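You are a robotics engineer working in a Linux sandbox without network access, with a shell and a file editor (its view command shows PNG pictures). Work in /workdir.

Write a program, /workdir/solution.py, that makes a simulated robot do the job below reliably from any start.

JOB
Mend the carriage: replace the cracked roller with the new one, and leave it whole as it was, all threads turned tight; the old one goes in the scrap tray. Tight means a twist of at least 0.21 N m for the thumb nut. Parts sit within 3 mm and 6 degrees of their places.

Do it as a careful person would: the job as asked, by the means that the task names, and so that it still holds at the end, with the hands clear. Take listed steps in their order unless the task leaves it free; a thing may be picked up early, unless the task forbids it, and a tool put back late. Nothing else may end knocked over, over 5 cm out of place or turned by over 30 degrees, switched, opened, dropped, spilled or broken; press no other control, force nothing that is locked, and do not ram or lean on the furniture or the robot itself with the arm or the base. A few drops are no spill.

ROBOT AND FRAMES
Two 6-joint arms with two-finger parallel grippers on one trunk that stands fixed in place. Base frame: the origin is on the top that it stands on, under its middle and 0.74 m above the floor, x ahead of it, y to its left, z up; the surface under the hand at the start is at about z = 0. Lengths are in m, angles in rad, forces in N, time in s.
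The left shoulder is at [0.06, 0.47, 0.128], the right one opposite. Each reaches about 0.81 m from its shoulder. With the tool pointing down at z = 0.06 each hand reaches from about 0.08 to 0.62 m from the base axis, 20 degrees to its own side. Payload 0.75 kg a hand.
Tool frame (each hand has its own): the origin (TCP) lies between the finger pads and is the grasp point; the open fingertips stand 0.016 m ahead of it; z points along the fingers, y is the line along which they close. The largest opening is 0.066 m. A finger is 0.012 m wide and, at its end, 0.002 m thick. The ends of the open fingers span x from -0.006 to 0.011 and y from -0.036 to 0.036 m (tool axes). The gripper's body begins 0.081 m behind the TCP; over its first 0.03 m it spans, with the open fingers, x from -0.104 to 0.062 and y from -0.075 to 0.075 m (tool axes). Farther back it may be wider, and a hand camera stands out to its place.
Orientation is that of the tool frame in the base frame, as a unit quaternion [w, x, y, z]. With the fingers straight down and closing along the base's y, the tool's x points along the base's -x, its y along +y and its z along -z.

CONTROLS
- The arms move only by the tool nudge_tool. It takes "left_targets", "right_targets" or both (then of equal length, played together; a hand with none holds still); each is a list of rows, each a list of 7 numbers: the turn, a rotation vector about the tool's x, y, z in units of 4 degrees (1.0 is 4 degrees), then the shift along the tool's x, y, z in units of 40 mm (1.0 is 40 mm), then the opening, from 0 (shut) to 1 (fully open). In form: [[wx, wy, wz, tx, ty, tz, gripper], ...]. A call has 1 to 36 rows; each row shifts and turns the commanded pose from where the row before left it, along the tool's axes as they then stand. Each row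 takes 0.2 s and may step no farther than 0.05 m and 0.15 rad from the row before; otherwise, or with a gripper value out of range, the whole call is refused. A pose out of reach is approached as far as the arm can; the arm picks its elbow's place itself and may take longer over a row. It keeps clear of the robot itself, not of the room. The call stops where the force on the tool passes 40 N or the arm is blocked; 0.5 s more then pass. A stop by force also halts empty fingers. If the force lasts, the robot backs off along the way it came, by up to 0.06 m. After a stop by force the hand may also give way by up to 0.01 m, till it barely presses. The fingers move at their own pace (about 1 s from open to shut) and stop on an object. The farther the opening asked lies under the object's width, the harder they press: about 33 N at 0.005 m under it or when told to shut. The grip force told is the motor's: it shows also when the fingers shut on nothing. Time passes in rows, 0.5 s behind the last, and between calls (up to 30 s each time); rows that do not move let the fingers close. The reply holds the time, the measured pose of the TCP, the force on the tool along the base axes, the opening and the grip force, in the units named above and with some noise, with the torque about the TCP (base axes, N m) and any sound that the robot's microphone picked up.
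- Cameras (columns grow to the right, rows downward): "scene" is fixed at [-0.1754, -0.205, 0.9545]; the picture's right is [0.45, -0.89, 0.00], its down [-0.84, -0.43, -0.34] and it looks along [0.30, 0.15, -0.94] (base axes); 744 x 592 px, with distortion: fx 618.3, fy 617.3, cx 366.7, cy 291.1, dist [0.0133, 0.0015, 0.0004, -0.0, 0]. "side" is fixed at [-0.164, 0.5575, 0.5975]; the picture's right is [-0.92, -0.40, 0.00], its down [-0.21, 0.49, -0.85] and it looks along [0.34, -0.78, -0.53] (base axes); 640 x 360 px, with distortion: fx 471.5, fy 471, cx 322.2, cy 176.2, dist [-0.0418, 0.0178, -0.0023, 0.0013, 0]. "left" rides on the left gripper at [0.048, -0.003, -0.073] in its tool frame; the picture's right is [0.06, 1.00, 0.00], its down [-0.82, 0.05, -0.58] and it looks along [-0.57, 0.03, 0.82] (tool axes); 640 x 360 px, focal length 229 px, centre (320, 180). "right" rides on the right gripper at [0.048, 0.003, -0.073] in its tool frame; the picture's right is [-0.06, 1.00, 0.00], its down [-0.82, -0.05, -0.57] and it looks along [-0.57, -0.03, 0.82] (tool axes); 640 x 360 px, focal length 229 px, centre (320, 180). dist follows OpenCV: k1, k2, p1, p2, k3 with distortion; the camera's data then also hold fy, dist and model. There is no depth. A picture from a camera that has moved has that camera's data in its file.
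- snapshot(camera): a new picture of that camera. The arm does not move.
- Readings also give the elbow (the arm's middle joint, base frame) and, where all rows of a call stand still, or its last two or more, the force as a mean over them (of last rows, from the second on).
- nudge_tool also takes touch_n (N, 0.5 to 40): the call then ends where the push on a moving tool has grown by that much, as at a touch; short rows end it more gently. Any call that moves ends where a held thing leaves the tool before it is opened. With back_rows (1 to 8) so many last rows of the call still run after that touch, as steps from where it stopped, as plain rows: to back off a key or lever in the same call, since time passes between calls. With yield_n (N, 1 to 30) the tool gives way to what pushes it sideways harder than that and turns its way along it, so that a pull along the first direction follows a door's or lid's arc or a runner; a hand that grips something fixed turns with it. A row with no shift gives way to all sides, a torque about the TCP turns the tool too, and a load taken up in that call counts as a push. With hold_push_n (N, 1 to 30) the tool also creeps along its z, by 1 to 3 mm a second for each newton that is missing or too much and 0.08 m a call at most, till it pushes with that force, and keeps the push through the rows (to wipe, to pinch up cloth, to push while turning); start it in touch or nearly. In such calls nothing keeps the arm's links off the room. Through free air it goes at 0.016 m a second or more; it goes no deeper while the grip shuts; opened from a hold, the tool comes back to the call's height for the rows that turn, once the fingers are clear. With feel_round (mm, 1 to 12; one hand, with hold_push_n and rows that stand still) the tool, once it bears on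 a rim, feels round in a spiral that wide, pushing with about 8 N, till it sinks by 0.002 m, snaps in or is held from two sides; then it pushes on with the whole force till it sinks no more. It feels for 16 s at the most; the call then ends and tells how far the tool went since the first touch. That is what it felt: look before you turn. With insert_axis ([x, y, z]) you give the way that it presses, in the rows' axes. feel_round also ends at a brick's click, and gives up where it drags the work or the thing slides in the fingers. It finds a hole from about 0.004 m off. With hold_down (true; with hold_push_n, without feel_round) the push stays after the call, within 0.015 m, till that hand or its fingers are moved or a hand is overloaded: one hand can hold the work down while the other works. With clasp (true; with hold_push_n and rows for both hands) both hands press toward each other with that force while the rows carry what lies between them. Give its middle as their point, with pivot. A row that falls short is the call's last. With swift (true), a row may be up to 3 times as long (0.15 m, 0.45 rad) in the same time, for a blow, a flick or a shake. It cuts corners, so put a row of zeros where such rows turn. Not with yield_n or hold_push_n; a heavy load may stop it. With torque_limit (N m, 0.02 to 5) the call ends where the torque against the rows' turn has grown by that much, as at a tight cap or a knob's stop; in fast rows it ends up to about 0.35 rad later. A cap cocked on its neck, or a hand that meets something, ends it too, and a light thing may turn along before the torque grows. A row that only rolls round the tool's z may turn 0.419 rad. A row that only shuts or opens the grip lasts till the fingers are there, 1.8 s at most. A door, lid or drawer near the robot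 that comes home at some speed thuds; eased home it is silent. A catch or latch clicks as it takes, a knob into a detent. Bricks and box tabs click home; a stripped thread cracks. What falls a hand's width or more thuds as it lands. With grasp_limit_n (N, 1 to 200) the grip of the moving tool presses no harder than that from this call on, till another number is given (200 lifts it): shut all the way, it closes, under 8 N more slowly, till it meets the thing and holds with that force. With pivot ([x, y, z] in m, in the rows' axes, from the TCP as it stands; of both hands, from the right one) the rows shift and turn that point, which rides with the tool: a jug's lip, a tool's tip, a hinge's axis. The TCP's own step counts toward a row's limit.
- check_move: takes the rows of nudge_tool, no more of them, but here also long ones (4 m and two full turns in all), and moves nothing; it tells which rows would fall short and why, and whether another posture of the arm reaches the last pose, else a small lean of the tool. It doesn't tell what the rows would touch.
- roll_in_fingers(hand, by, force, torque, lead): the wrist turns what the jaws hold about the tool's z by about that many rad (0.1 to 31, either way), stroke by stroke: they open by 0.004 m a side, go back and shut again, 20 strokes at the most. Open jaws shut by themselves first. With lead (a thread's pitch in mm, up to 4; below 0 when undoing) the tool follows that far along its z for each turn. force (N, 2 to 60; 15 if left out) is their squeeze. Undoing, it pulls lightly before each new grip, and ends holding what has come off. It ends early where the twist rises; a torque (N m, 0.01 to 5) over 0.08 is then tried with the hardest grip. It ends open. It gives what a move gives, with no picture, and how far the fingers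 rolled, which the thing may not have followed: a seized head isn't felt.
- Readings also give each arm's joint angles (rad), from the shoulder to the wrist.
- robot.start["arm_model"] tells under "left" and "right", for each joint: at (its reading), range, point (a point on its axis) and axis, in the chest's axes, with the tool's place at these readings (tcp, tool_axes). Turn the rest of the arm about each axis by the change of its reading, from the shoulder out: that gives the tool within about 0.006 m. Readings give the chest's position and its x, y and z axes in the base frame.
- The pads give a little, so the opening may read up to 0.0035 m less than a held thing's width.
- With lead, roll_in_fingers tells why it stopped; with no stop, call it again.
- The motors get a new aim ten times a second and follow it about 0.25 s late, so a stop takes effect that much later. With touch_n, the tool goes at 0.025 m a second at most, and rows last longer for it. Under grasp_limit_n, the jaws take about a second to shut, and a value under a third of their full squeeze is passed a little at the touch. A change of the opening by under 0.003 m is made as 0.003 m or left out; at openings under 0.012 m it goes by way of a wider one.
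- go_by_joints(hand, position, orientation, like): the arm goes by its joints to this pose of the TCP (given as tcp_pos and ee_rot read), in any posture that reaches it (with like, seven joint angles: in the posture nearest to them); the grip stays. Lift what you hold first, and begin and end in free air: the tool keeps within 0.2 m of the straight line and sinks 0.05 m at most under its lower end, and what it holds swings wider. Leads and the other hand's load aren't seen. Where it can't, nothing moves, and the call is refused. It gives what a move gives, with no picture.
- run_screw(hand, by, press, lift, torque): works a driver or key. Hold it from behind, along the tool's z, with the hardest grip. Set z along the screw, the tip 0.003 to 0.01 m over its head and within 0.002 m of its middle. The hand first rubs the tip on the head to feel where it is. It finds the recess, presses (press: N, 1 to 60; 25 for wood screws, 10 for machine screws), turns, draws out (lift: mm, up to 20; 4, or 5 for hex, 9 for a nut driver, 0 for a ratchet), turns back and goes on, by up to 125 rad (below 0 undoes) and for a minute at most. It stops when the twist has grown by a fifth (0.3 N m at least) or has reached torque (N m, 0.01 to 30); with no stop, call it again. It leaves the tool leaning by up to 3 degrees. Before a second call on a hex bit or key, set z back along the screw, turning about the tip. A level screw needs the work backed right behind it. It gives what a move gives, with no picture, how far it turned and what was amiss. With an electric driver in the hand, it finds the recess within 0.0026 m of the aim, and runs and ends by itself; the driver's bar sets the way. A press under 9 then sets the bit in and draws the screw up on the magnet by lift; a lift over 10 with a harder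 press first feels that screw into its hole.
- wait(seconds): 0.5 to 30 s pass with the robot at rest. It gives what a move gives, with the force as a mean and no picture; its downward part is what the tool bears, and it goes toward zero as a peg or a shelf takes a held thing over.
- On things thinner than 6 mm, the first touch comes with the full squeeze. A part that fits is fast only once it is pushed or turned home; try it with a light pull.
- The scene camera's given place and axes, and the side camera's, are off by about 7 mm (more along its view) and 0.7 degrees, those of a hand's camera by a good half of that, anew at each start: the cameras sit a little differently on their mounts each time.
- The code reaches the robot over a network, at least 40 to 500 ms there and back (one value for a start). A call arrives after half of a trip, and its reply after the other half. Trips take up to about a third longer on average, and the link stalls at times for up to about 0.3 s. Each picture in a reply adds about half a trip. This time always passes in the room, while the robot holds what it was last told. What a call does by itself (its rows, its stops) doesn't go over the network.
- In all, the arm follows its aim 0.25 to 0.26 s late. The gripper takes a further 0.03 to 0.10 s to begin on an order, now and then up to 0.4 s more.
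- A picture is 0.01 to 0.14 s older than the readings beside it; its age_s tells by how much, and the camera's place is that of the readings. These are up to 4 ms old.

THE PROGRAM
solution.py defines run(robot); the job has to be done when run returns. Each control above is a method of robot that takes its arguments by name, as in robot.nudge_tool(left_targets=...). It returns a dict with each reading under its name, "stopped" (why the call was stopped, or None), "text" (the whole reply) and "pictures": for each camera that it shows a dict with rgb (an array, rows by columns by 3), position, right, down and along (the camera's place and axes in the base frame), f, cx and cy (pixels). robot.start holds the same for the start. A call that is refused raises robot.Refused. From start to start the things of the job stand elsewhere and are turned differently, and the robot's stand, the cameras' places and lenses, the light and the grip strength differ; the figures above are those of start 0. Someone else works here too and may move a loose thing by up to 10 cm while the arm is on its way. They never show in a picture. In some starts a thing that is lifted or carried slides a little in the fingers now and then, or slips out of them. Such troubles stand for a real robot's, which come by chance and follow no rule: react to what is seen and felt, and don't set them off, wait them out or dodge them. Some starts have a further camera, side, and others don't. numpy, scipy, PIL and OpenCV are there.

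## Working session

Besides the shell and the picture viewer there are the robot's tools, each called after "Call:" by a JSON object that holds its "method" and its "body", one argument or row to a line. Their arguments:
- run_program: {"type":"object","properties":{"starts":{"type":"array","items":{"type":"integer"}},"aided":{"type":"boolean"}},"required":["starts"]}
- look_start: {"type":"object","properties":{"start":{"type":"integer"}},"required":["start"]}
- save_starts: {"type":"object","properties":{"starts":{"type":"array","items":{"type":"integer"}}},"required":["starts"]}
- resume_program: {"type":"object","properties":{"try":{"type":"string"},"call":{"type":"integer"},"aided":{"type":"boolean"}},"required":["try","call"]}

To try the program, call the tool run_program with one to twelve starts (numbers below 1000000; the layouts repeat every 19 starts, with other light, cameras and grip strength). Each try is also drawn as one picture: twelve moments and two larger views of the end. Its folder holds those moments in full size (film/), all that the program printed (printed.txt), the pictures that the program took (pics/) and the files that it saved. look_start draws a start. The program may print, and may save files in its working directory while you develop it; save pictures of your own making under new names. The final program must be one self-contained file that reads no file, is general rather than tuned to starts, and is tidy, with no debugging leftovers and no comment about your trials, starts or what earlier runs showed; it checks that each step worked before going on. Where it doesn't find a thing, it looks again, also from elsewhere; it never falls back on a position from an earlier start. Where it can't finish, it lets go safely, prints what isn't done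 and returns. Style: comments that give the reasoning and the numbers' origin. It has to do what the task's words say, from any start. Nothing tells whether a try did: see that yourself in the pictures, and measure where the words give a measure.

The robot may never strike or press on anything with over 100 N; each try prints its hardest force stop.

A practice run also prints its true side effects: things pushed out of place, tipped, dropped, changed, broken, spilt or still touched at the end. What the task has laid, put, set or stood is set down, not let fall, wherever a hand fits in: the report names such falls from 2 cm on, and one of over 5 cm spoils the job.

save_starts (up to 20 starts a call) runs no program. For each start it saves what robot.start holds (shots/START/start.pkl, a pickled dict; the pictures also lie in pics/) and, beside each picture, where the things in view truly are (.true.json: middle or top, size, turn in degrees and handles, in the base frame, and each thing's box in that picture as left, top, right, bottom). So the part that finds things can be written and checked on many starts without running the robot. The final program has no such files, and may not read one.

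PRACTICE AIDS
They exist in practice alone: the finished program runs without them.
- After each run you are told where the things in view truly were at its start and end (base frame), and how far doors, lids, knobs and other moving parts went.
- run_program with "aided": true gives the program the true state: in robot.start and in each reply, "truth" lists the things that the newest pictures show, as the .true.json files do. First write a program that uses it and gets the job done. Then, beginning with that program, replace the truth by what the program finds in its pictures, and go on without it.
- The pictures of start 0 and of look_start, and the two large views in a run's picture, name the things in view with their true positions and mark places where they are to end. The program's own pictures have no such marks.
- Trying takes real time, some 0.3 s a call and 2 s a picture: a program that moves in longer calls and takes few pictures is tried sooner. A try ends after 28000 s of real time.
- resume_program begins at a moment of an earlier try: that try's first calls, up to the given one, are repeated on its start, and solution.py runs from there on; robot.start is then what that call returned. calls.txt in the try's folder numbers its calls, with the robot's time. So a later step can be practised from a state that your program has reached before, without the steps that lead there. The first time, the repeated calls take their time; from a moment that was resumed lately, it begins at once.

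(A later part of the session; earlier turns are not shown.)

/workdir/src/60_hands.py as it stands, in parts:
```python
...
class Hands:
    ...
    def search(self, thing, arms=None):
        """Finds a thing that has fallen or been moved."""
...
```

```bash
cd /workdir; sed -n 200,370p src/30_shapes.py; cat src/20_picture.py
```

```text
        off_wall = np.where(points[..., 2] > MM, abs(outside + self.wall) - self.wall, outside)
        return np.maximum(off_wall, points[..., 2] - self.height)


class Leaflet(Shape):
    """The leaflet stands like a tent. Its frame lies in the middle of its front foot."""

    half_width, ridge_x, ridge_z = 0.21, 0.097, 0.265

    def __init__(self):
        super().__init__([Solid((MM, self.half_width), 0, 0)], "pale", 0.7, 20 * MM)

    def beside(self, points):
        """Seen from the front it covers all that lies behind it, too."""
        return Solid((1, self.half_width), 0, 0).beside(points[..., :2] - (1, 0))

    def bands(self, points):
        return [band & (points[..., 0] < self.band) for band in super().bands(points)]

    def outside(self, points, margin=0.0):
        """How far points lie outside its two faces, its ridge and its two ends."""
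        x, y, z = np.moveaxis(points - (self.ridge_x, 0, self.ridge_z), -1, 0)
        slope, end = np.arctan2(self.ridge_z, self.ridge_x), self.half_width + margin
        x, up = x * np.sin(slope), z * np.cos(slope)
        return np.stack([up - x, up + x, z, y - end, -y - end], -1)

    def clearance(self, points):
        return self.outside(points).max(-1)

    def hides(self, points, eye, margin):
        """Whether the line of sight enters all five bounds before it leaves one."""
        near, far = self.outside(points, margin), self.outside(eye, margin)
        cut = near / (near - far + 1e-12)
        return np.where(near > 0, np.where(far > 0, 1, cut), 0).max(1) < np.where(far > 0, cut, 1).min(1)


# Sizes and places in the jig's frame (origin on the top under the carriage's middle, y along
# the carriage), measured by fitting these very edges to many close pictures at once.
NUT = Ring(13.8 * MM, 16 * MM, (4.8 * MM, 15.9 * MM), [[3.3 * MM], [4.1 * MM]], "brass", 10 * MM, boss=8 * MM)
BUFFER = Ring(18.9 * MM, 14 * MM, (0, 14 * MM), [[]], "dark", 14 * MM)  # its hole is black on black
BUFFER.squash = 0.035
ROLLER, OLD_ROLLER = (Ring(15 * MM, 16 * MM, (0.3 * MM, 15.2 * MM), [[4.3 * MM, 9.7 * MM]], colour, 5 * MM, chamfered=True)
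                      for colour in ("orange", "brown"))
DECK, TRAY, LEAFLET = Deck(), Tray(), Leaflet()
CUP_FLOOR = Ring(23.9 * MM, 0, (0, 0), [[]], "dark", 0)
MAST = Shape([Solid(47 * MM, 0, 45 * MM), Solid(36 * MM, 0, 85 * MM), Solid(18 * MM, 0, 1.0)], "dark")
ARM_FOOT = Shape([Solid(112 * MM, 0, 15 * MM), Solid(60 * MM, 0, 150 * MM)], "dark")
JIG_HALF, JIG_TOP, TAB_HALF, TAB_END = (50.2 * MM, 100.2 * MM), 5.5 * MM, 12.2 * MM, 122.2 * MM
JIG = Shape([Solid(JIG_HALF, 0, JIG_TOP), Solid((TAB_HALF, TAB_END), 0, JIG_TOP)], "jig", band=12 * MM)
CHASSIS_HALF, CHASSIS_BEVEL = (32.4 * MM, 82.7 * MM), 17.2 * MM
POCKET = Solid((40 * MM, 90 * MM), 7 * MM, 16 * MM)
STUD_Y, STUD_TOP, PIN_TOP = 70 * MM, 64 * MM, 35 * MM
PINS = [(x * MM, y * MM) for x in (-24, 24) for y in (-40, 40)]
ROLLER_SEAT, DECK_SEAT, BUFFER_SEAT, NUT_SEAT = 18 * MM, 36 * MM, 43 * MM, 57 * MM
CHASSIS = Shape([Solid(POCKET.size, 0, ROLLER_SEAT)])
AIRSPACE = Shape([Solid(POCKET.size, 0, STUD_TOP)])  # a hand on its way keeps out of this
STUD = Shape([Solid(3 * MM, 0, STUD_TOP), Solid(7 * MM, 0, DECK_SEAT)])
PIN = Shape([Solid(4 * MM, 0, PIN_TOP)])


def jig_outline(eye):
    (x, y), t, end = JIG_HALF, TAB_HALF, TAB_END
    half = [(x, -y), (x, y), (t, y), (t, end), (-t, end), (-t, y)]
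    outline = prism_outline(half + [(-a, -b) for a, b in half], 0, JIG_TOP, eye)
    outline[(abs(outline[:, 1]) > y + 1e-4) & (outline[:, 2] > 0), 2] = 3.6 * MM  # the tabs are thinner
    return outline[~POCKET.hides(outline[:, :3], eye, 0)]


# Corners of one finger in the tool's frame, with y counted from its pad: its shoulder, the two
# corners of its tip, its heel, and the rim of its window. Measured like the parts.
FINGER = {name: np.array(corner) * MM for name, corner in {
    "shoulder": (16.46, 21.12, -27.65), "tip": (7.95, 0.58, 16.53), "far tip": (-2.02, 0.18, 15.49),
    "heel": (-25.1, 6.59, -47.93), "w1": (6.74, 6.1, -32.02), "w2": (9.13, 7.03, -43.62),
    "w3": (23.04, 7.99, -58.29), "w4": (23.14, 7.66, -56.43), "w5": (13.96, 8.04, -56.37)}.items()}
FINGER_EDGES = [("shoulder", "tip", 24, (0.04, 0.96)), ("tip", "far tip", 6, (0.15, 0.85)),
                ("far tip", "heel", 24, (0.04, 0.96)), ("w1", "w2", 8, (0.15, 0.85)),
                ("w2", "w3", 8, (0.1, 0.6)), ("w4", "w5", 8, (0.35, 0.85))]
TIP_AHEAD, WIDE_OPEN = 16 * MM, 66 * MM


def hand_points(opening):
    """Points of the fingers, their carriers, the gripper's body and the wrist, too close for the mast to fit between."""
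    finger = np.vstack([segment(FINGER[a], FINGER[b], 5, (0, 1))[:, :3]
                        for a, b in (("tip", "shoulder"), ("far tip", "heel"))]
                       + [np.array([(20, 42, -30), (-20, 42, -30)]) * MM]) + (0, opening / 2, 0)
    body = [Solid((83 * MM - inset, 75 * MM - inset), 0, 0).rim(-81 * MM) - (21 * MM, 0, 0) for inset in (0, 28 * MM)]
    wrist = [circle(45 * MM, z, 12)[:, :3] for z in (-0.14, -0.2)]
    return np.vstack([finger, finger * (1, -1, 1), *body, *wrist])


def finger_edges(opening):
    one = np.vstack([segment(FINGER[a], FINGER[b], count, span) for a, b, count, span in FINGER_EDGES])
    one[:, 1] += opening / 2
    return np.vstack([one, one * (1, -1, 1, -1, 1, -1)])


def finger_shadow(picture, tool_to_camera, opening):
    """The part of a hand camera's picture that the fingers may cover."""
    corners = np.array([FINGER["heel"], FINGER["far tip"], FINGER["tip"], FINGER["tip"] + (0, 2 * MM, 0),
                        FINGER["shoulder"], (0.018, 0.08, -0.027), (-0.03, 0.08, -0.06), (-0.03, 0.006, -0.06)])
    mask = np.zeros(picture.rgb.shape[:2], np.uint8)
    for sign in (1, -1):
        points = (corners + (0, opening / 2, 0)) * (1, sign, 1)
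        cv2.fillPoly(mask, [np.round(picture.pixels(apply(tool_to_camera, points))).astype(np.int32)], 1)
    return cv2.dilate(mask, np.ones((7, 7), np.uint8)).astype(np.float32)


# ---------------------------------------------------------------- fitting edges to a picture

def project_edge(picture, to_camera, edge):
    """The pixels of an edge's points, and the normals there that point out of the shape."""
    pixels = picture.pixels(apply(to_camera, edge[:, :3]))
    along = picture.pixels(apply(to_camera, edge[:, :3] + 1e-4 * edge[:, 3:])) - pixels
    along /= np.linalg.norm(along, axis=-1, keepdims=True) + 1e-12
    return pixels, np.c_[-along[:, 1], along[:, 0]]


class Fit:
    """Finds the unknowns `state` that lay a model's edges on those of a picture.

    frames(state) gives the poses of the model's bodies in the camera's frame; edges(state, reach)
    gives the edges in view as (body's index, edge, side map or None). `spread` is the covariance
    of the unknowns beforehand. Edges are sought within ever smaller reaches, and those that lie
    far off count little, so a partly hidden or shiny outline does no harm.
    """

    EDGE_NOISE = 0.7  # pixels; the scatter is 0.25, but neighbouring points err alike

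    def __init__(self, picture, frames, edges, spread, reaches, start=None):
        prior = np.linalg.inv(spread)
        self.state = np.zeros(len(spread)) if start is None else np.array(start, float)
        self.spread = spread
        for reach in reaches:
            self.count, self.share = 0, 0.0
            matches, expected, poses = [np.zeros((0, 8))], 0, frames(self.state)
            for body, edge, side in edges(self.state, reach):
                pixels, normals = project_edge(picture, poses[body], edge)
                shown = picture.covers(pixels)
                if shown.any():
                    edge, pixels, normals = edge[shown], pixels[shown], normals[shown]
                    offset, found = find_edges(picture, pixels, normals, reach, side)
                    matches.append(np.c_[np.full(len(edge), body), edge[:, :3],
                                         pixels + normals * offset[:, None], normals][found])
                    expected += len(edge)
            bodies, points, self.seen, normals = np.split(np.vstack(matches), [1, 4, 6], axis=1)
            if len(points) < 6:
                continue

            def misfit(state):
                own = np.array(frames(state))[bodies[:, 0].astype(int)]
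                local = np.einsum("nij,nj->ni", own[:, :3, :3], points) + own[:, :3, 3]
                return ((picture.pixels(local) - self.seen) * normals).sum(1)

            slope = derivative(misfit, self.state)
            for scale in np.geomspace(reach / 2, reach / 5, 5):
                error = misfit(self.state)
                weighted = slope.T / (1 + (error / scale) ** 2) / self.EDGE_NOISE ** 2
                self.spread = np.linalg.inv(weighted @ slope + prior)
                self.state = self.state - self.spread @ (weighted @ error + prior @ self.state)
            self.close = abs(misfit(self.state)) < 0.8
            self.count, self.share = self.close.sum(), self.close.sum() / expected


def best_start(picture, to_camera, edge, side, candidates, width):
    """Of many states, the one whose edge has most of `side` within and least of it without."""
    pixels, normals = project_edge(picture, to_camera(candidates[len(candidates) // 2]), edge)
    pixels = np.array([picture.pixels(apply(to_camera(state), edge[:, :3])) for state in candidates])
    drop = sample(side, pixels - width * normals) - sample(side, pixels + width * normals)
    return candidates[(drop * picture.covers(pixels)).sum(1).argmax()]


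# ---------------------------------------------------------------- pictures

class Picture:
    """One picture, with its colours taken relative to the green top.

    Logarithms of colour ratios don't change with shade, and subtracting the top's own ratios
    removes the camera's colour cast. `red` is log(R/G), `blue` is log(B/G), `light` is log(G).
    """

    def __init__(self, data):
        self.rgb = np.asarray(data["rgb"], np.float32)
        self.focal = np.array([data["f"], data.get("fy", data["f"])])
        self.centre = np.array([data["cx"], data["cy"]]) - 0.5
        self.distortion = data.get("dist")
        axes = np.column_stack([data["right"], data["down"], data["along"]])
        self.given_pose = pose(nearest_rotation(axes), data["position"])

        self.logs = logs = np.log(cv2.GaussianBlur(self.rgb, (0, 0), 0.8) + 5)
        red, blue, light = logs[..., 0] - logs[..., 1], logs[..., 2] - logs[..., 1], logs[..., 1]
        greenish = (red < -0.05) & (red + blue < -0.15) & (light > np.percentile(light, 90) - 0.9)
        if not greenish.any():
            greenish = light > 0
        self.red, self.blue, self.light = (c - np.median(c[greenish]) for c in (red, blue, light))
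        self.hidden = np.zeros_like(self.light)  # where the fingers are in the way
        self.camera = None                       # the camera's true pose in the jig's frame
        self._maps = {}

    def shows(self, stuff):
        """A map from 0 to 1 of how much each pixel looks like that stuff."""
        if stuff not in self._maps:
            self._maps[stuff] = COLOURS[stuff](self).astype(np.float32)
        return self._maps[stuff]

    def side(self, stuff):
        """A map that is high on that stuff and low on what a part may lie on."""
        ground = self.shows("top") + self.shows("jig") + self.shows("tray")
        return (1.6 * self.shows(stuff) - 0.9 * ground) * (1 - self.hidden)

    def pixels(self, points):
        """Where points, given in the camera's frame, show."""
        xy = points[..., :2] / np.maximum(points[..., 2:], 1e-3)
        if self.distortion is not None:
            k1, k2, p1, p2, k3 = self.distortion
            x, y = xy[..., :1], xy[..., 1:]
            r2 = np.minimum(x * x + y * y, 1.0)
            xy = xy * (1 + r2 * (k1 + r2 * (k2 + r2 * k3))) + np.concatenate(
                [2 * p1 * x * y + p2 * (r2 + 2 * x * x), 2 * p2 * x * y + p1 * (r2 + 2 * y * y)], -1)
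        return xy * self.focal + self.centre

    def covers(self, pixels, margin=4):
        size = np.array(self.rgb.shape[1::-1])
        return ((pixels > margin) & (pixels < size - 1 - margin)).all(-1)


def ramp(values, low, high):
    return np.clip((values - low) / (high - low), 0, 1)


# Measured (red, blue) relative to the top: jig (0.12, 0.31), brass (0.43, -0.6), roller
# (0.67, -0.3), cracked roller (0.37, 0.0), bare metal and paper (0.23, 0.11), rubber and the
# fingers (0.2, 0.2) at a third of the top's brightness, tray (0.9, 0.15). Glare draws each of
# them toward the paper's, so brass and orange are told apart by their direction from there.
# In deep shade the top turns bluish, up to (0.07, 0.28); "green" takes that in, too.
COLOURS = {
    "top": lambda p: np.exp(-(p.red ** 2 + p.blue ** 2) / (2 * 0.09 ** 2)),
    "green": lambda p: ramp(p.red, 0.16, 0.08),
    "jig": lambda p: ramp(p.blue, 0.12, 0.24) * ramp(p.blue - p.red, 0.02, 0.12),
    "brass": lambda p: ramp(-p.blue, 0.0, 0.15) * ramp(p.red, 0.05, 0.15) * ramp(p.blue + 1.7 * p.red, 0.5, 0.4),
    "orange": lambda p: (ramp(p.red, 0.38, 0.5) * ramp(p.blue + 0.2 * p.red, 0.14, 0.06)
                         * ramp(p.blue + 2 * p.red, 0.57, 0.7)),
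    "brown": lambda p: ramp(p.red, 0.24, 0.32) * ramp(p.red, 0.55, 0.45) * ramp(abs(p.blue), 0.2, 0.12),
    "tray": lambda p: ramp(p.red, 0.45, 0.6) * ramp(p.blue, -0.05, 0.05),
    "pale": lambda p: (np.exp(-((p.red - 0.23) ** 2 + (p.blue - 0.12) ** 2) / (2 * 0.1 ** 2))
                       * ramp(p.light, -0.9, -0.5)),
    "dark": lambda p: ramp(p.light, -0.45, -0.8) * (1 - p.shows("top")) * (1 - p.shows("jig")),
}


def sample(image, pixels):
    flat = pixels.astype(np.float32).reshape(len(pixels), -1, 2)
    values = cv2.remap(image, flat[..., 0], flat[..., 1], cv2.INTER_LINEAR,
                       borderMode=cv2.BORDER_REPLICATE)
    return values.reshape(pixels.shape[:-1] + image.shape[2:])


def find_edges(picture, pixels, normals, reach, side=None):
    """Looks along each normal for an edge; returns its offset in pixels and whether there is one.

    `side` is a map that is +1 behind the edge and -1 before it. It picks the edge, though only
    within 3 pixels, as strong colours bleed; the steepest change next to that gives its place.
    """
    steps = np.arange(-reach - 4, reach + 4.01, 0.5)
    probes = pixels[:, None] + normals[:, None] * steps[:, None]
    slope = np.linalg.norm(gaussian_filter1d(sample(picture.rgb, probes), 1.6, axis=1, order=1), axis=2)
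    weight = (abs(steps) <= reach) * 1.0
    if side is not None:
        smooth = uniform_filter1d(sample(side, probes), 5, axis=1)
        drop = np.pad(smooth[:, :-10] - smooth[:, 10:], ((0, 0), (5, 5))) * weight
        away = steps - steps[drop.argmax(1)][:, None]
        weight = np.maximum(1 - (away / 3.6) ** 2, 0) * (drop.max(1) > 0.7)[:, None]
    peaks = (slope >= np.roll(slope, 1, 1)) & (slope >= np.roll(slope, -1, 1)) & (slope > 1.2)
    strength = (slope * weight * peaks)[:, 1:-1]
    best = strength.argmax(1) + 1
    before, peak, after = (slope[np.arange(len(best)), best + k] for k in (-1, 0, 1))
    offset = steps[best] + 0.25 * (before - after) / np.minimum(before - 2 * peak + after, -1e-6)
    return offset, strength.max(1) > 0
```

```bash
cd /workdir; cat > dev/tries2.py <<'EOF'
import re,glob,sys,numpy as np
np.set_printoptions(suppress=True,precision=1,linewidth=200)
V=lambda s:np.array(s.split(),float)
rows=[]
for log in sorted(glob.glob(sys.argv[1])):
    on=False
    for l in open(log):
        if re.search(r'\] [A-Z_]{4,}',l): on='THREAD_ON' in l; mv=None; continue
        if not on: continue
        m=re.search(r'look (\w+) ',l)
        if m: side=m[1]
        m=re.search(r'move \[(.*?)\].*off \[(.*?)\] F \[(.*?)\]',l)
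        if m: mv=(V(m[1]),V(m[2]))
        m=re.search(r'\[(\d+) .*held (.*?) \[(.*?)\] tilt \[(.*?)\].*true \[(.*?)\] tilt (\d+)',l)
        if m and mv is not None:
            pos=V(m[3]); name=m[2]; sg=1 if side=='left' else -1
            c=np.array([0,0] if 'deck' in name else [-24,-40] if 'roller' in name else [0,70*np.sign(pos[1])])
            t=np.array([-130,sg*470])-c; t=t/np.linalg.norm(t); n=np.array([t[1],-t[0]])*sg
            aim=pos[:2]-mv[1][:2]-c
            top=32.5 if 'roller' in name else 63.7 if 'nut' in name else 61.5
            rows.append((name.split()[-1],aim@t,aim@n,(pos[:2]-c)@t,(pos[:2]-c)@n,pos[2]<top)); mv=None
for kind in ('buffer','roller','deck','nut'):
    R=np.array([r[1:] for r in rows if r[0]==kind],float); print(kind,len(R))
    for lo in np.arange(-4,2.5,0.5):
        s=(R[:,0]>=lo)&(R[:,0]<lo+.5)
        if s.any(): print(f'  aim in {lo:+.1f}..: n {s.sum():3d} ok {R[s,4].sum():3.0f}   side of fails',R[s&(R[:,4]==0),1][:10], 'land', R[s&(R[:,4]==0),2][:10])
EOF
python3 dev/tries2.py 'runs/01[1-5]_*/log.txt'
```

```text
buffer 140
  aim in -4.0..: n   5 ok   0   side of fails [ 0.  -1.1  0.7 -0.1  0.3] land [-4.4 -4.3 -4.8 -4.  -5. ]
  aim in -3.5..: n   4 ok   0   side of fails [-0.6 -1.4 -1.2  0. ] land [-1.9 -4.1 -4.9 -6.3]
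  aim in -3.0..: n  14 ok   2   side of fails [ 0.3  0.4 -0.  -1.8 -1.2 -0.6 -0.7  1.   0.1 -1.4] land [-2.  -1.8 -4.8 -4.3 -3.1 -2.3 -3.9 -3.5 -1.8 -1.8]
  aim in -2.5..: n  17 ok   3   side of fails [-0.3 -0.  -0.3 -1.5 -0.1 -0.1 -0.7 -0.2 -1.6  1. ] land [-2.1 -3.7 -2.1 -3.3 -1.8 -2.3 -2.6 -3.4 -3.6 -4.4]
  aim in -2.0..: n  22 ok   6   side of fails [ 0.2 -1.9  0.4  0.2  0.7  0.5 -0.5 -0.2 -1.7 -1.1] land [-2.5 -3.  -1.4 -1.8 -3.2 -2.1 -2.2 -1.6 -1.5 -2.5]
  aim in -1.5..: n  28 ok  11   side of fails [-0.4 -1.5  0.2  0.7  1.1 -0.  -0.1  2.   0.5  0.3] land [-2.9 -1.7 -1.9 -1.6 -1.2 -1.6 -3.7 -1.2 -0.9 -4.3]
  aim in -1.0..: n  19 ok  10   side of fails [-0.1  0.3  0.4 -0.8  1.6  0.1  0.1 -1.6  0.7] land [-2.  -2.7 -2.6 -1.4 -1.6 -1.1 -1.5 -2.2 -1.6]
  aim in -0.5..: n  14 ok   9   side of fails [-0.1 -0.6  1.1  1.4 -1. ] land [-2.9 -1.1 -1.1 -1.8 -2.4]
  aim in +0.0..: n  12 ok   7   side of fails [ 0.4  0.7  0.3  0.9 -0.3] land [-3.7 -1.5 -1.5 -1.  -1.2]
  aim in +0.5..: n   1 ok   1   side of fails [] land []
  aim in +1.0..: n   1 ok   1   side of fails [] land []
  aim in +1.5..: n   1 ok   1   side of fails [] land []
roller 54
  aim in -3.0..: n   1 ok   0   side of fails [0.1] land [-4.3]
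  aim in -2.5..: n   1 ok   0   side of fails [0.1] land [-2.1]
  aim in -2.0..: n   5 ok   0   side of fails [ 0.   0.2 -0.3 -0.6 -0.6] land [-2.2 -1.6 -3.4 -4.  -1.2]
  aim in -1.5..: n  10 ok   4   side of fails [-0.7  0.   0.   1.  -0.6 -0.6] land [-1.3 -2.2 -3.9 -1.7 -1.1 -1.1]
  aim in -1.0..: n  13 ok   6   side of fails [ 0.4 -1.1  0.8 -0.2 -0.   0.8 -0.5] land [-2.1 -1.6 -0.6 -1.7 -0.7 -1.7 -1.5]
  aim in -0.5..: n   6 ok   4   side of fails [-0.6 -0.1] land [-0.9 -1.7]
  aim in +0.0..: n   9 ok   6   side of fails [-0.2 -0.4 -0.2] land [-1.1  0.  -0.5]
  aim in +0.5..: n   8 ok   7   side of fails [1.6] land [-1.]
  aim in +1.0..: n   1 ok   1   side of fails [] land []
deck 35
  aim in -1.5..: n   3 ok   2   side of fails [-0.] land [-3.4]
  aim in -1.0..: n   5 ok   3   side of fails [0.3 0.2] land [-1.9 -1.2]
  aim in -0.5..: n   9 ok   7   side of fails [ 0.  -0.2] land [-1.4 -2.7]
  aim in +0.0..: n  10 ok   9   side of fails [0.9] land [-0.7]
  aim in +0.5..: n   7 ok   7   side of fails [] land []
  aim in +1.0..: n   1 ok   0   side of fails [-0.2] land [-1.7]
nut 92
  aim in -3.5..: n   1 ok   0   side of fails [0.4] land [-2.9]
  aim in -3.0..: n   2 ok   0   side of fails [-0.2 -3.4] land [-2.7 -1.8]
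  aim in -2.5..: n   4 ok   1   side of fails [-0.2  0.7 -0.9] land [-3.  -4.5 -3.1]
  aim in -2.0..: n  10 ok   0   side of fails [ 0.4  0.6  1.2  0.3  1.1  0.1 -0.7  0.6 -2.3 -0.9] land [-3.9 -1.7 -2.1 -4.2 -1.6 -3.  -4.7 -2.7 -2.2 -2.9]
  aim in -1.5..: n  19 ok   5   side of fails [-0.4 -0.7 -0.9  1.3  0.1 -0.  -0.1  0.  -0.5 -0. ] land [-2.8 -2.3 -4.1 -2.1 -2.2 -0.6 -1.5 -1.2 -1.4 -1.7]
  aim in -1.0..: n  15 ok   7   side of fails [ 0.1 -1.   0.8 -0.2  0.7  0.6 -0.1 -1.4] land [-0.8 -0.2 -0.1 -1.6 -2.4 -2.2 -2.4 -2.5]
  aim in -0.5..: n  15 ok  13   side of fails [0.8 0.9] land [-1.2 -2.5]
  aim in +0.0..: n  17 ok  15   side of fails [0.3 0.2] land [-2.1 -2.4]
  aim in +0.5..: n   5 ok   5   side of fails [] land []
  aim in +1.0..: n   4 ok   4   side of fails [] land []
```

```bash
cd /workdir; cat dev/ed.py; grep -n "chassis\|seat_of" src/*.py dev/devtools.py dev/fake*.py dev/evalc.py dev/cases.py | cut -c1-200; cat dev/fake.py dev/fake_extra.py
```

```text
def sub(p,*pairs):
    p='/workdir/'+p; s=open(p).read()
    for a,b in pairs:
        assert s.count(a)==1,(p,a,s.count(a))
        s=s.replace(a,b)
    open(p,'w').write(s)
src/50_bench.py:48:        self.fixed = [self.jig, self.leaflet, self.mast, *self.feet.values(), Thing("chassis", CHASSIS, upright()),
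src/50_bench.py:51:        self.chassis = upright()  # it has a little play in the jig
src/50_bench.py:73:    def seat_of(self, part, height=None):
src/50_bench.py:74:        return self.chassis @ upright(*part.seat[:2, 3], part.seat[2, 3] if height is None else height)
src/50_bench.py:154:        """The unknowns are the change of the arm's state and the chassis' place (x, y, yaw)."""
src/50_bench.py:158:        def chassis(change):
src/50_bench.py:159:            return self.chassis @ upright(change[16], change[17], 0, change[18])
src/50_bench.py:163:            return to_camera, to_camera @ chassis(change)
src/50_bench.py:193:        arm.state, arm.spread, self.chassis = arm.state + fit.state[:16], fit.spread[:16, :16], chassis(fit.state)
src/50_bench.py:218:        return best_of([self.measure(picture, part, self.seat_of(part, z), ON_POST, reaches=(4, 3, 3, 2))
src/50_bench.py:294:                if shape is DECK:  # on the chassis, which is of the same metal, only its cup stands out
src/60_hands.py:199:            self.travel(arm, backed(grip_on(part, bench.seat_of(part, part.pose[2, 3]), yaw), HOVER))
src/60_hands.py:201:            part.pose = bench.seat_of(part, (fit.pose if fit.share > 0.6 else part.pose)[2, 3])
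src/60_hands.py:315:            return tool_for(part, upright(*shift) @ self.bench.seat_of(part, height), yaw)
src/60_hands.py:319:            return (part.where() - self.bench.seat_of(part))[:3, 3]
src/70_job.py:111:        off = (part.pose - self.bench.seat_of(part))[:3, 3]
src/70_job.py:180:        seat = self.bench.seat_of(nut)
src/70_job.py:218:        self.reach_to(arm, grip_on(nut, self.bench.seat_of(nut), self.carriage_yaw(arm)))
dev/devtools.py:99:    say(f"    look {arm.side} {show(arm.tool)} | {'ok' if r else 'no'} {f.count} {f.share:.2f} innov {np.degrees(np.linalg.norm(d[:3])):.2f} {mm(d[3:])} chassis {mm(self.chassis[:2,
dev/devtools.py:112:        pickle.dump(dict(n=SPY.n, name=part.name, held=part.holder is not None, guess=part.where(), args=a, camera=picture.camera, tool=arm.tool, opening=arm.opening, truth=SPY.tru
dev/devtools.py:150:    JOB.hover_over(arm, nut); JOB.reach_to(arm, grip_on(nut, JOB.bench.seat_of(nut), JOB.carriage_yaw(arm))); JOB.shut_on(arm, nut)
dev/cases.py:28:    b = Bench(None); b.chassis = c['chassis']
import sys, os, pickle, io, contextlib, time, traceback
sys.path.insert(0,'/workdir')
import solution as S
from solution import *
S.LOG=False
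os.makedirs('/tmp/fake',exist_ok=True); os.chdir('/tmp/fake')
class Fake:
    class Refused(Exception): pass
    def __init__(self, n):
        self.start=pickle.load(open(f'/workdir/shots/{n}/start.pkl','rb')); self.t=0
        self.k={s:Arm(self,s) for s in ('left','right')}
        self.q={s:a.angles.copy() for s,a in self.k.items()}; self.cmd={s:self.k[s].forward(self.q[s]) for s in self.k}
        self.a={s:self.q[s].copy() for s in self.k}; self.open={s:0.066 for s in self.k}; self.width=0; self.least={}
    def reply(self):
        r={'t':self.t,'stopped':None,'text':''}
        for s in self.k:
            T=self.k[s].forward(self.a[s]); x,y,z,w=Rotation.from_matrix(T[:3,:3]).as_quat()
            r.update({s+'_tcp_pos':T[:3,3].copy(),s+'_ee_rot':[w,x,y,z],s+'_joint angles':np.insert(self.a[s],2,0),s+'_opening':self.open[s],s+'_contact_force':[0,0,0],s+'_torque':[0,0,0.4],s+'_grasp_force':0})
        return r
    def nudge_tool(self,**kw):
        for s in self.k:
            rows=kw.get(s+'_targets')
            if rows is None: continue
            assert 1<=len(rows)<=36,len(rows)
            for row in rows:
                w=np.array(row[:3])*4*DEG; v=np.array(row[3:6])*0.04
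                assert np.linalg.norm(v)<=0.05 and np.linalg.norm(w)<=(0.419 if not np.any(row[:2]) else 0.15) and 0<=row[6]<=1,row
                self.cmd[s]=self.cmd[s]@twist(np.r_[w,v]); self.open[s]=max(row[6]*0.066,self.width if row[6]==0 else 0)
                self.q[s]=self.k[s].backward(self.cmd[s],self.q[s]); self.t+=0.2; self.a[s]=np.clip(self.a[s],self.q[s]-FRICTION,self.q[s]+FRICTION)
                L=self.k[s].limits; assert (self.q[s]>L[:,0]).all() and (self.q[s]<L[:,1]).all(),self.q[s]
                if any(row[3:6]) or any(row[:3]): monitor(self,s)
        self.t+=0.7; r=self.reply()
        if 'torque_limit' in kw and min(n.pose[2,3] for n in S.JOB.bench.nuts.values() if n.pose[1,3]*(1 if 'left_targets' in kw else -1)>0)<0.0571: r['stopped']='twist'
        return r
    def roll_in_fingers(self,**kw): r=self.reply(); r['stopped']='twist'; return r
    def wait(self,**kw): return self.reply()
    def snapshot(self,camera):
        p=dict(self.start['pictures'][camera])
        if camera in self.k:
            C=self.k[camera].forward(self.a[camera])@self.k[camera].stated_mount; p.update(right=C[:3,0],down=C[:3,1],along=C[:3,2],position=C[:3,3])
        return {'pictures':{camera:p}}
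class F: share=0.9; count=100; state=np.zeros(6); spread=np.eye(6)*1e-8
def measure(self,picture,part,guess,*a,**k): f=F(); f.pose=guess; return f
def locate(self,picture,part,*a): part.lost=False; return True
Bench.place_camera=lambda *a:True; Bench.measure=measure; Bench.locate=locate; Arm.calibrate_mount=lambda *a:True; Bench.measure_load=lambda *a:None; Bench.is_bare=lambda *a:True; Bench.lies_on=lambda *a:True; Bench.measure_on_post=lambda self,p,part: measure(self,p,part,part.pose)
Job.find_cracked_roller=lambda self,*a:self.bench.rollers[0]
exec(open('/workdir/dev/fake_extra.py').read())
shut=Job.shut_on
def shut_on(self,arm,part,*a,**k): fake.width=2*part.shape.radius-0.001; return shut(arm,part,*a,**k)
Job.shut_on=shut_on
for n in map(int,sys.argv[1:]):
    RNG=np.random.default_rng([n,SEED]); fake=Fake(n); out=io.StringIO(); t0=time.time()
    with contextlib.redirect_stdout(out): S.run(fake)
    L=out.getvalue().splitlines(); open(f'/tmp/fake/{n}_{SEED}.txt','w').write(out.getvalue())
    print(n,SEED,L[-1][:170].split(' sim')[0],' '.join(f'{k}{v*1000:.0f}@{c}' for k,(v,c) in fake.least.items() if v<0.005),[l[:70] for l in L if 'trying again' in l][:3],flush=True)
FUZZ=float(os.environ.get('FUZZ',0)); SEED=int(os.environ.get('SEED',0))
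def settle_pose(part,T):
    t=np.degrees(tilt_of(T)); mid=apply(T,part.shape.middle); ax=T[:3,2]
    goal=ax*((0,0,1) if t<45 or t>135 else (1,1,0)); R=Rotation.align_vectors([goal],[ax])[0].as_matrix()
    T=pose(R,mid-R@mid)@T
    if not part.shape.boss and T[2,2]<-0.5: T=part.shape.upside_down(T)
    return raised(T,-part.shape.lowest(T))
def locate(self,picture,part,*a):
    part.lost=False
    if part.shape is not TRAY and JIG.beside(part.middle())>0: part.pose=settle_pose(part,part.pose)
    return True
Bench.locate=locate
_carry=Job.carry
def carry(self,arm,part,*a):
    b=self.bench
    if not part.seated and not part.holder and RNG.random()<FUZZ:
        for _ in range(200):
            d=RNG.normal(size=2); d*=RNG.uniform(0.03,0.1)/np.linalg.norm(d); kind=RNG.choice([0,0,0,1,2]) if part.shape.round else 0
            T=upright(*part.pose[:2,3]+d,0,RNG.uniform(-3,3) if part.shape.round else yaw_of(part.pose)+RNG.uniform(-.5,.5))@twist([kind*np.pi/2,0,0,0,0,0]); T=settle_pose(part,T)
            base=apply(inverse(b.mast.pose),T[:3,3])
            if base[0]>0.01 and abs(base[1])<0.4 and b.room([T],part.shape.corners,b.standing([part]))[0]>0.008:
                part.pose=T; S.say('FUZZ',part.name,S.show(T),np.degrees(tilt_of(T))); break
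    return _carry(self,arm,part,*a)
Job.carry=carry
def monitor(fake,s):
    J=S.JOB; b=J.bench
    if b.mast.lost: return
    arm=[a for a in J.arms.values() if a.side==s][0]; T=arm.true_pose(fake.a[s]); P=hand_points(fake.open[s])
    if arm.load: P=np.vstack([P,apply(arm.load.pose,arm.load.shape.corners)])
    P=apply(T,P); K=arm.links(fake.a[s]); fore=np.linspace(*(apply(K[j],arm.points[j]) for j in (ELBOW,WRIST)),12)
    g={'fore':np.hypot(*fore.T[:2]).min()-0.037}
    for t in b.tall()+[b.tray]+list(b.feet.values()): g[t.name[:4]]=t.shape.clearance(apply(inverse(t.pose),P)).min()
    g['lfore']=LEAFLET.clearance(apply(inverse(b.leaflet.pose)@inverse(upright(*arm.state[6:10])),fore)).min()-0.03 if not b.leaflet.lost else 1
    if getattr(S.SPY,'travelling',0): g['parts']=min([t.shape.clearance(apply(inverse(t.pose),P)).min() for t in b.parts if not t.holder and not t.lost])
    for k,v in g.items():
        if v<fake.least.get(k,(1,))[0]: fake.least[k]=(v,S.SPY.n)
```

```bash
cd /workdir; grep -n -B3 -A3 "bare False" runs/015_start69/log.txt | cut -c1-220 | head -50; grep -n -B6 -A8 "not where it was" runs/015_start40/log.txt | cut -c1-240
```

```text
86-[116 203s] SET_DOWN right [ -23.7 -177.1    0.6] tilt [0. 0.] yaw -0.4 1.5644
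87-[119 208s]     look right [ -22.9 -179.    53. ] tilt [0.7 0.2] yaw 89.9 | ok 150 0.87 innov 0.11 [0.7 0.9 0.2] chassis [-0.   0.9] -0.20
88-[119 208s]       held right thumb nut [ -22.9 -179.2   33.9] tilt [-0.3  0.1] yaw 0.5 hand [ 0.1 -0.2 19.1] [-0.1 -0.9]  shares [0.99] true [ -23. -178.   34.] tilt 0 yaw -7.0
89:[119 208s]     bare False
90-[119 208s] SET_DOWN right [  21.1 -207.4    0.6] tilt [0. 0.] yaw -0.4 1.5644
91-[122 213s]     look right [  20.2 -208.6   53.6] tilt [1.3 0.1] yaw 89.7 | ok 155 0.84 innov 0.09 [ 0.5 -0.3  0. ] chassis [0.3 0.9] -0.05
92-[122 213s]       held right thumb nut [  20.  -208.7   34.5] tilt [ 0.4 -0.2] yaw 0.2 hand [ 0.  -0.3 19.1] [-0.3 -0.9]  shares [0.97] true [  20. -207.   34.] tilt 1 yaw -7.0
93:[122 213s]     bare False
94-[122 213s] SET_DOWN right [ -54.  -221.9    0.6] tilt [0. 0.] yaw -0.4 1.5644
95-[125 218s]     look right [ -56.  -223.1   54.2] tilt [1.1 0.5] yaw 89.8 | ok 138 0.88 innov 0.10 [ 0.3 -0.3  0.3] chassis [0.4 0.8] -0.18
96-[125 218s]       held right thumb nut [ -56.2 -223.3   35.1] tilt [0.4 0.1] yaw 0.3 hand [ 0.1 -0.2 19.1] [-0.4 -0.8]  shares [0.81] true [ -56. -222.   35.] tilt 1 yaw -7.0
--
108-[139 238s] SET_DOWN right [  -8.7 -177.2    0.6] tilt [0. 0.] yaw -0.4 1.3027
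109-[142 243s]     look right [  -9.3 -179.4   53.3] tilt [0.  1.4] yaw 74.3 | ok 88 0.83 innov 0.02 [ 0.4 -0.  -0.3] chassis [0.6 0.3] -0.04
110-[142 243s]       held right buffer [  -9.1 -179.2   35.6] tilt [-0.2 -0.1] yaw -16.1 hand [-0.7 -0.  17.7] [-1.5  0.2]  shares [0.73 0.8  0.73 0.67] true [  -9. -178.   35.] tilt 1 yaw -16.0
111:[142 243s]     bare False
112-[142 243s] SET_DOWN right [  21.  -222.4    0.6] tilt [0. 0.] yaw -0.4 1.5644
113-[145 248s]     look right [  21.1 -223.9   52. ] tilt [-0.1  1.9] yaw 88.9 | ok 184 0.84 innov 0.09 [ 0.3 -0.3  0.3] chassis [0.3 0.4] 0.05
114-[145 248s]       held right buffer [  21.1 -223.8   34.3] tilt [0. 1.] yaw -1.5 hand [-0.7  0.  17.7] [-1.   0.1]  shares [0.84] true [  21. -222.   34.] tilt 2 yaw -1.0
115:[145 248s]     bare False
116-[145 248s] SET_DOWN right [ -83.6 -161.8    0.6] tilt [0. 0.] yaw -0.4 0.2555
117-[148 254s]     look right [ -83.7 -161.6   54.2] tilt [0.8 0.1] yaw 14.5 | no 32 0.82 innov 0.00 [0. 0. 0.] chassis [0.3 0.4] 0.05
118-[148 254s]       held right buffer [ -83.3 -161.5   36.4] tilt [0.5 0. ] yaw -76.0 hand [-0.6 -0.  17.8] [-0.3 -0. ]  shares [0.93] true [ -84. -161.   37.] tilt 1 yaw -76.0
214-[289 536s]     best grip right None -1000.0
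215-[289 536s] TAKE left deck
216-[293 550s]     arrived left off [-1.3 -6.6  5.2]
217-[294 550s]     look left [-113.8  169.    70.6] tilt [-0.  1.] yaw -0.4 | no 43 0.88 innov 0.00 [0. 0. 0.] chassis [0.3 1. ] 0.46
218-[294 550s]     spot deck [-90.4 263.5   0. ] tilt [ 0. -0.] yaw -6.0 0.63 
219-[294 550s]       locate deck False [-112.3  175.6   -0.1] tilt [ 0. -0.] yaw -0.4 T 0 shares [0.52 0.3  0.33 0.22 0.36 0.52 0.37 0.22 0.43 0.35 0.1  0.28 0.21 0.16 0.25 0.51] true [-98. 262.   0.] tilt 0 yaw 0.0
220:the deck is not where it was; trying again
221-[296 555s] SEARCH deck
222-[299 561s]     look left [-112.6  175.5  127. ] tilt [ 0.1 -0.4] yaw -89.9 | ok 334 0.85 innov 0.26 [ 0.1 -0.6  0.9] chassis [0.6 0.7] 0.34
223-[299 561s]     spot deck [-100.4  259.5    0. ] tilt [0. 0.] yaw 2.0 0.48 
224-[299 561s]       locate deck True [-98.1 262.4   0.1] tilt [ 0.  -0.1] yaw 0.1 T 0 shares [0.21 0.37 0.13 0.07 0.14 0.24 0.35 0.27 0.18 0.13 1.  ] true [-98. 262.   0.] tilt 0 yaw 0.0
225-[299 561s]     best grip right None -1000.0
226-[299 561s]     best grip right None -1000.0
227-[299 561s] TAKE left deck
228-[302 568s]     look left [-97.7 262.8  62.7] tilt [ 0.3 -0.6] yaw -59.9 | ok 243 0.81 innov 0.08 [ 0.4 -0.3  0.7] chassis [0.2 0.9] 0.34
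```

```bash
cd /workdir; python3 dev/v.py runs/015_start69 119 122 142 145 2>&1 | tail -2 || true; cat dev/v.py
```

```text
cv2.error: OpenCV(4.12.0) /io/opencv/modules/imgproc/src/resize.cpp:4208: error: (-215:Assertion failed) !ssize.empty() in function 'resize'

import sys,cv2,numpy as np
ims=[]
for a in sys.argv[1:]:
    if not a.isdigit(): run=a; continue
    im=cv2.resize(cv2.imread(f'/workdir/runs/{run}/v{int(a):03d}.jpg'),(800,450),interpolation=cv2.INTER_AREA); im=(255*(im/255)**0.75).astype(np.uint8)
    cv2.putText(im,f'{run} {a}',(5,20),0,0.6,(0,255,255),2); ims.append(im)
ims+=[ims[0]*0]*(len(ims)%2)
cv2.imwrite('/workdir/view/a.png',np.vstack([np.hstack(ims[i:i+2]) for i in range(0,len(ims),2)]))
```

```bash
cd /workdir; python3 dev/v.py 015_start69 119 122 142 145
```

```text
(no output)
```

View /workdir/view/a.png

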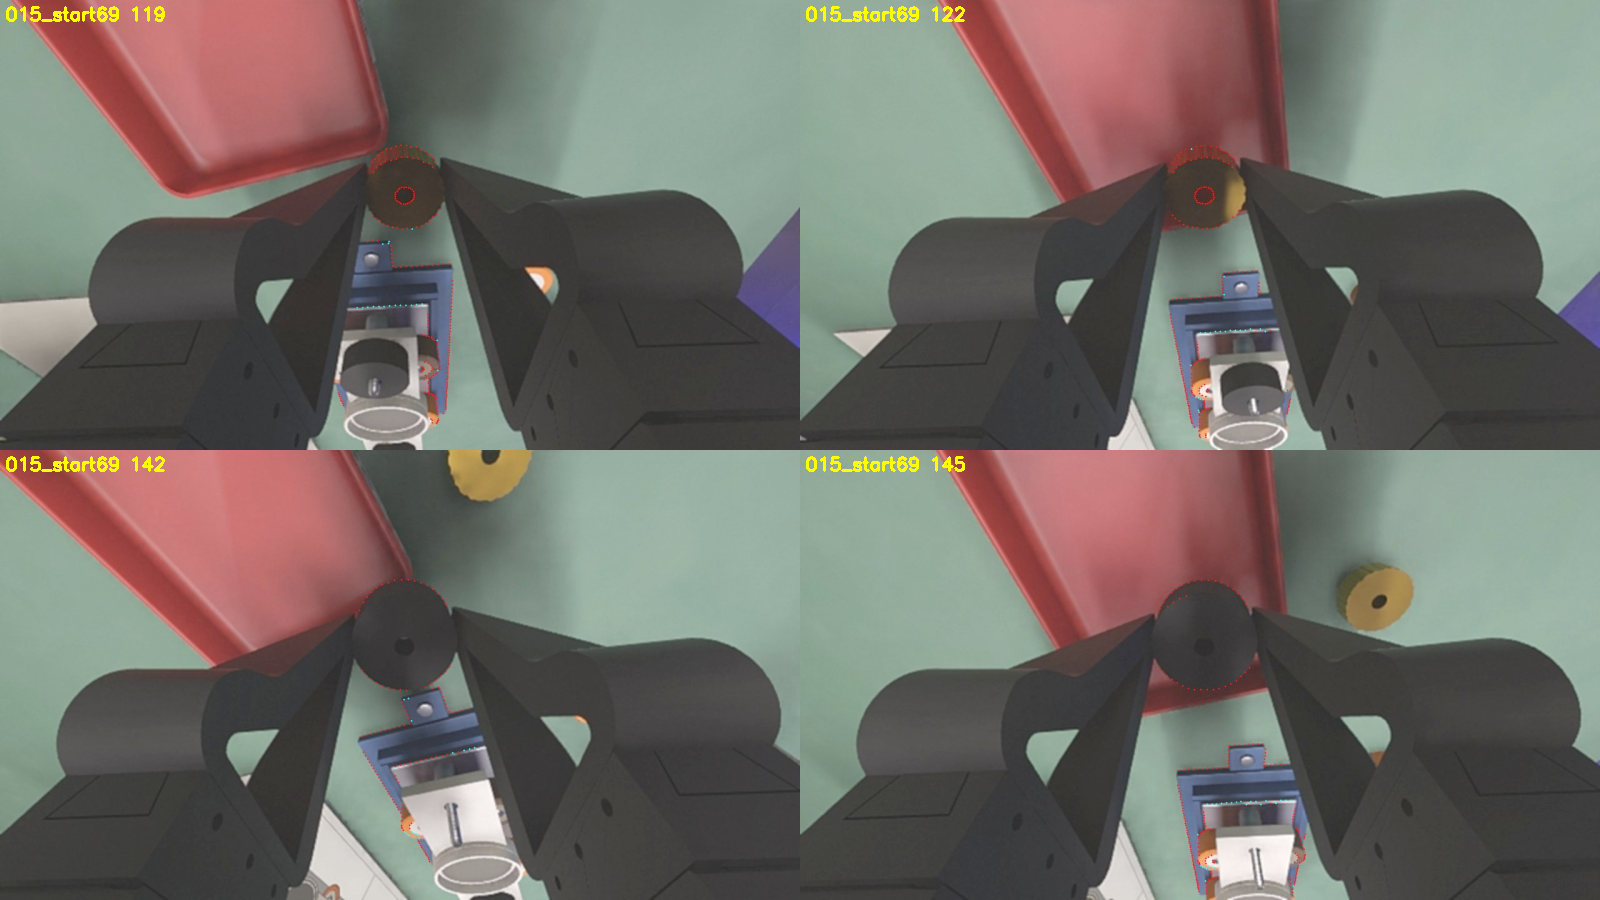

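```bash
cd /workdir; grep -n "tray" runs/015_start69/log.txt | cut -c1-220 | head -20
```

```text
3:[3 8s]     spot scrap tray None 0.28 true [  41. -242.    0.] tilt 0 yaw 10.0
202:[261 460s] SEARCH scrap tray
203:[264 466s]     spot scrap tray None 0.28 true [  41. -242.    0.] tilt 0 yaw 10.0
205:[267 476s]     spot scrap tray None 0.00 
206:[267 476s]       locate scrap tray False None T 0 shares [] true [  41. -242.    0.] tilt 0 yaw 10.0
208:[270 482s]     spot scrap tray [  45. -250.    0.] tilt [0. 0.] yaw 10.0 0.89 
209:[270 482s]       locate scrap tray True [  45. -250.    0.] tilt [0. 0.] yaw 10.0 T 0 shares [] true [  41. -242.    0.] tilt 0 yaw 10.0
```

```bash
cd /workdir; ls runs/015_start69/pics | head -5; grep -h "spot scrap tray\|spot new roller" runs/01[1-5]_*/log.txt | grep "^\[[0-9] " | awk '{print $3,$4,$5,$6}' | sort | uniq -c | sort -rn | head -5;  for f in runs/01[1-5]_*/log.txt; do echo -n "${f:5:12} "; head -5 $f | grep "spot" | sed -E 's/.*spot (scrap|new) //; s/ tilt \[0. 0.\] yaw [-0-9.]*//; s/ tilt 0 yaw.*//' | tr '\n' ' '; echo; done
```

```text
000_left.json
000_left.png
000_right.json
000_right.png
000_scene.json
     30 spot scrap tray [
     19 spot new roller [
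      3 spot scrap tray [-125.
      3 spot new roller [-93.
      2 spot new roller [111.
011_start1/l tray [ 103. -305.    0.] 1.20 true [  98. -305.    0.] roller [  65. -157.    0.] 1.33 true [  62. -157.    0.] 
011_start10/ tray [ 106. -374.    0.] tilt [ 0. -0.] yaw -34.0 1.21 true [ 103. -365.    0.] roller [  85. -105.    0.] 1.31 true [  82. -101.    0.] 
011_start11/ tray [ -92. -305.    0.] tilt [ 0. -0.] yaw -34.0 0.96 true [ -91. -309.    0.] roller [  87. -103.    0.] 1.28 true [  87. -103.    0.] 
011_start13/ tray [  37. -239.    0.] tilt [ 0. -0.] yaw -90.0 1.18 true [  34. -239.    0.] roller [125. 121.   0.] 1.35 true [125. 122.   0.] 
011_start14/ tray [ -59. -206.    0.] tilt [ 0. -0.] yaw -14.0 1.14 true [ -61. -204.    0.] roller [111. -27.   0.] 0.98 true [110. -27.   0.] 
011_start17/ tray [ 103. -251.    0.] tilt [ 0. -0.] yaw -22.0 1.17 true [ 103. -250.    0.] roller [ -29. -211.    0.] 0.97 true [ -28. -211.    0.] 
011_start18/ tray [  25. -317.    0.] tilt [ 0. -0.] yaw -6.0 1.18 true [  25. -314.    0.] roller [-107. -229.    0.] 1.06 true [-109. -228.    0.] 
011_start2/l tray [-125. -287.    0.] 1.07 true [-126. -292.    0.] roller [ -55. -145.    0.] 0.68 true [ -56. -147.    0.] 
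011_start3/l tray [ -71. -245.    0.] 1.17 true [ -72. -242.    0.] roller [-109.  -29.    0.] 1.04 true [-108.  -30.    0.] 
011_start6/l tray [-146. -113.    0.] 1.08 true [-149. -114.    0.] roller [  29. -183.    0.] 1.22 true [  27. -183.    0.] 
011_start8/l tray [  13. -329.    0.] 1.18 true [  13. -327.    0.] roller [-117. -243.    0.] 1.21 true [-117. -242.    0.] 
011_start9/l tray [ 109. -374.    0.] 1.18 true [ 108. -375.    0.] roller [ -41. -195.    0.] 1.13 true [ -42. -197.    0.] 
012_start19/ tray [ -86. -371.    0.] tilt [ 0. -0.] yaw -26.0 0.90 true [ -85. -371.    0.] roller [ -59. -137.    0.] 1.43 true [ -60. -137.    0.] 
012_start20/ tray [ 103. -305.    0.] 1.19 true [  98. -305.    0.] roller [  65. -157.    0.] 1.44 true [  62. -157.    0.] 
012_start21/ tray [-125. -290.    0.] 1.18 true [-126. -292.    0.] roller [ -55. -145.    0.] 0.78 true [ -56. -147.    0.] 
012_start23/ tray [  76. -266.    0.] tilt [ 0. -0.] yaw -2.0 1.21 true [  71. -260.    0.] roller [109.  45.   0.] 1.13 true [107.  46.   0.] 
012_start24/ tray [  64. -383.    0.] tilt [ 0. -0.] yaw -2.0 0.92 true [  66. -382.    0.] roller None 0.23 true [-24.  40.  18.] 
012_start25/ tray [-149. -116.    0.] 1.16 true [-149. -114.    0.] roller [  27. -181.    0.] 0.58 true [  27. -183.    0.] 
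012_start26/ tray [ 130. -293.    0.] 1.16 true [ 130. -291.    0.] roller [-127.   23.    0.] 1.18 true [-126.   22.    0.] 
012_start28/ tray [ 109. -380.    0.] 1.18 true [ 108. -375.    0.] roller [ -43. -199.    0.] 1.27 true [ -42. -197.    0.] 
012_start31/ tray [  43. -245.    0.] 1.20 true [  41. -241.    0.] roller [-93. -93.   0.] 1.22 true [-93. -94.   0.] 
012_start32/ tray [  37. -239.    0.] tilt [ 0. -0.] yaw -90.0 1.18 true [  34. -239.    0.] roller [127. 123.   0.] 1.08 true [125. 122.   0.] 
012_start33/ tray [ -59. -203.    0.] tilt [ 0. -0.] yaw -14.0 1.13 true [ -61. -204.    0.] roller [111. -27.   0.] 1.31 true [110. -28.   0.] 
012_start35/ tray [  55. -233.    0.] 1.17 true [  54. -236.    0.] roller [ -97. -179.    0.] 1.40 true [ -98. -181.    0.] 
015_start38/ tray [ -80. -371.    0.] tilt [ 0. -0.] yaw -26.0 0.91 true [ -85. -371.    0.] roller [ -57. -137.    0.] 1.35 true [ -60. -137.    0.] 
015_start39/ tray [ 100. -311.    0.] 1.21 true [  98. -305.    0.] roller [  65. -161.    0.] 1.32 true [  62. -157.    0.] 
015_start40/ tray [-125. -293.    0.] 1.13 true [-126. -292.    0.] roller [ -55. -149.    0.] 1.19 true [ -56. -147.    0.] 
015_start41/ tray [ -68. -242.    0.] 1.19 true [ -71. -242.    0.] roller [-107.  -29.    0.] 0.45 true [-108.  -30.    0.] 
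015_start43/ tray [  67. -386.    0.] tilt [ 0. -0.] yaw -2.0 0.95 true [  66. -382.    0.] roller [ -17. -259.    0.] 1.40 true [ -17. -256.    0.] 
015_start45/ tray [ 130. -290.    0.] 1.17 true [ 130. -291.    0.] roller [-125.   21.    0.] 1.19 true [-126.   22.    0.] 
015_start47/ tray [ 112. -380.    0.] 1.18 true [ 108. -375.    0.] roller [ -41. -199.    0.] 1.17 true [ -42. -197.    0.] 
015_start50/ tray [  40. -245.    0.] 1.18 true [  41. -241.    0.] roller [-93. -95.   0.] 1.17 true [-93. -94.   0.] 
015_start52/ tray [ -59. -209.    0.] tilt [ 0. -0.] yaw -14.0 1.19 true [ -61. -204.    0.] roller [113. -27.   0.] 1.23 true [110. -27.   0.] 
015_start55/ tray [ 103. -251.    0.] tilt [ 0. -0.] yaw -22.0 1.19 true [ 103. -250.    0.] roller [ -29. -211.    0.] 1.04 true [ -28. -211.    0.] 
015_start64/ tray [ 133. -290.    0.] 1.19 true [ 130. -291.    0.] roller [-127.   21.    0.] 1.23 true [-126.   22.    0.] 
015_start69/ tray None 0.28 true [  41. -242.    0.] roller [-93. -95.   0.] 0.42 true [-93. -94.   0.] 
```

```bash
cd /workdir; ls runs/015_start69/pics | grep scene; ls runs/012_start24/pics | grep scene; python3 - <<'EOF'
import cv2,numpy as np,glob
a=[cv2.imread(sorted(glob.glob(f'runs/{r}/pics/*scene.png'))[1]) for r in ('015_start69','012_start24','015_start41','015_start50')]
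cv2.imwrite('view/a.png',np.vstack([np.hstack(a[:2]),np.hstack(a[2:])]))
EOF
```

```text
000_scene.json
000_scene.png
004_scene.json
004_scene.png
305_scene.json
305_scene.png
000_scene.json
000_scene.png
004_scene.json
004_scene.png
```

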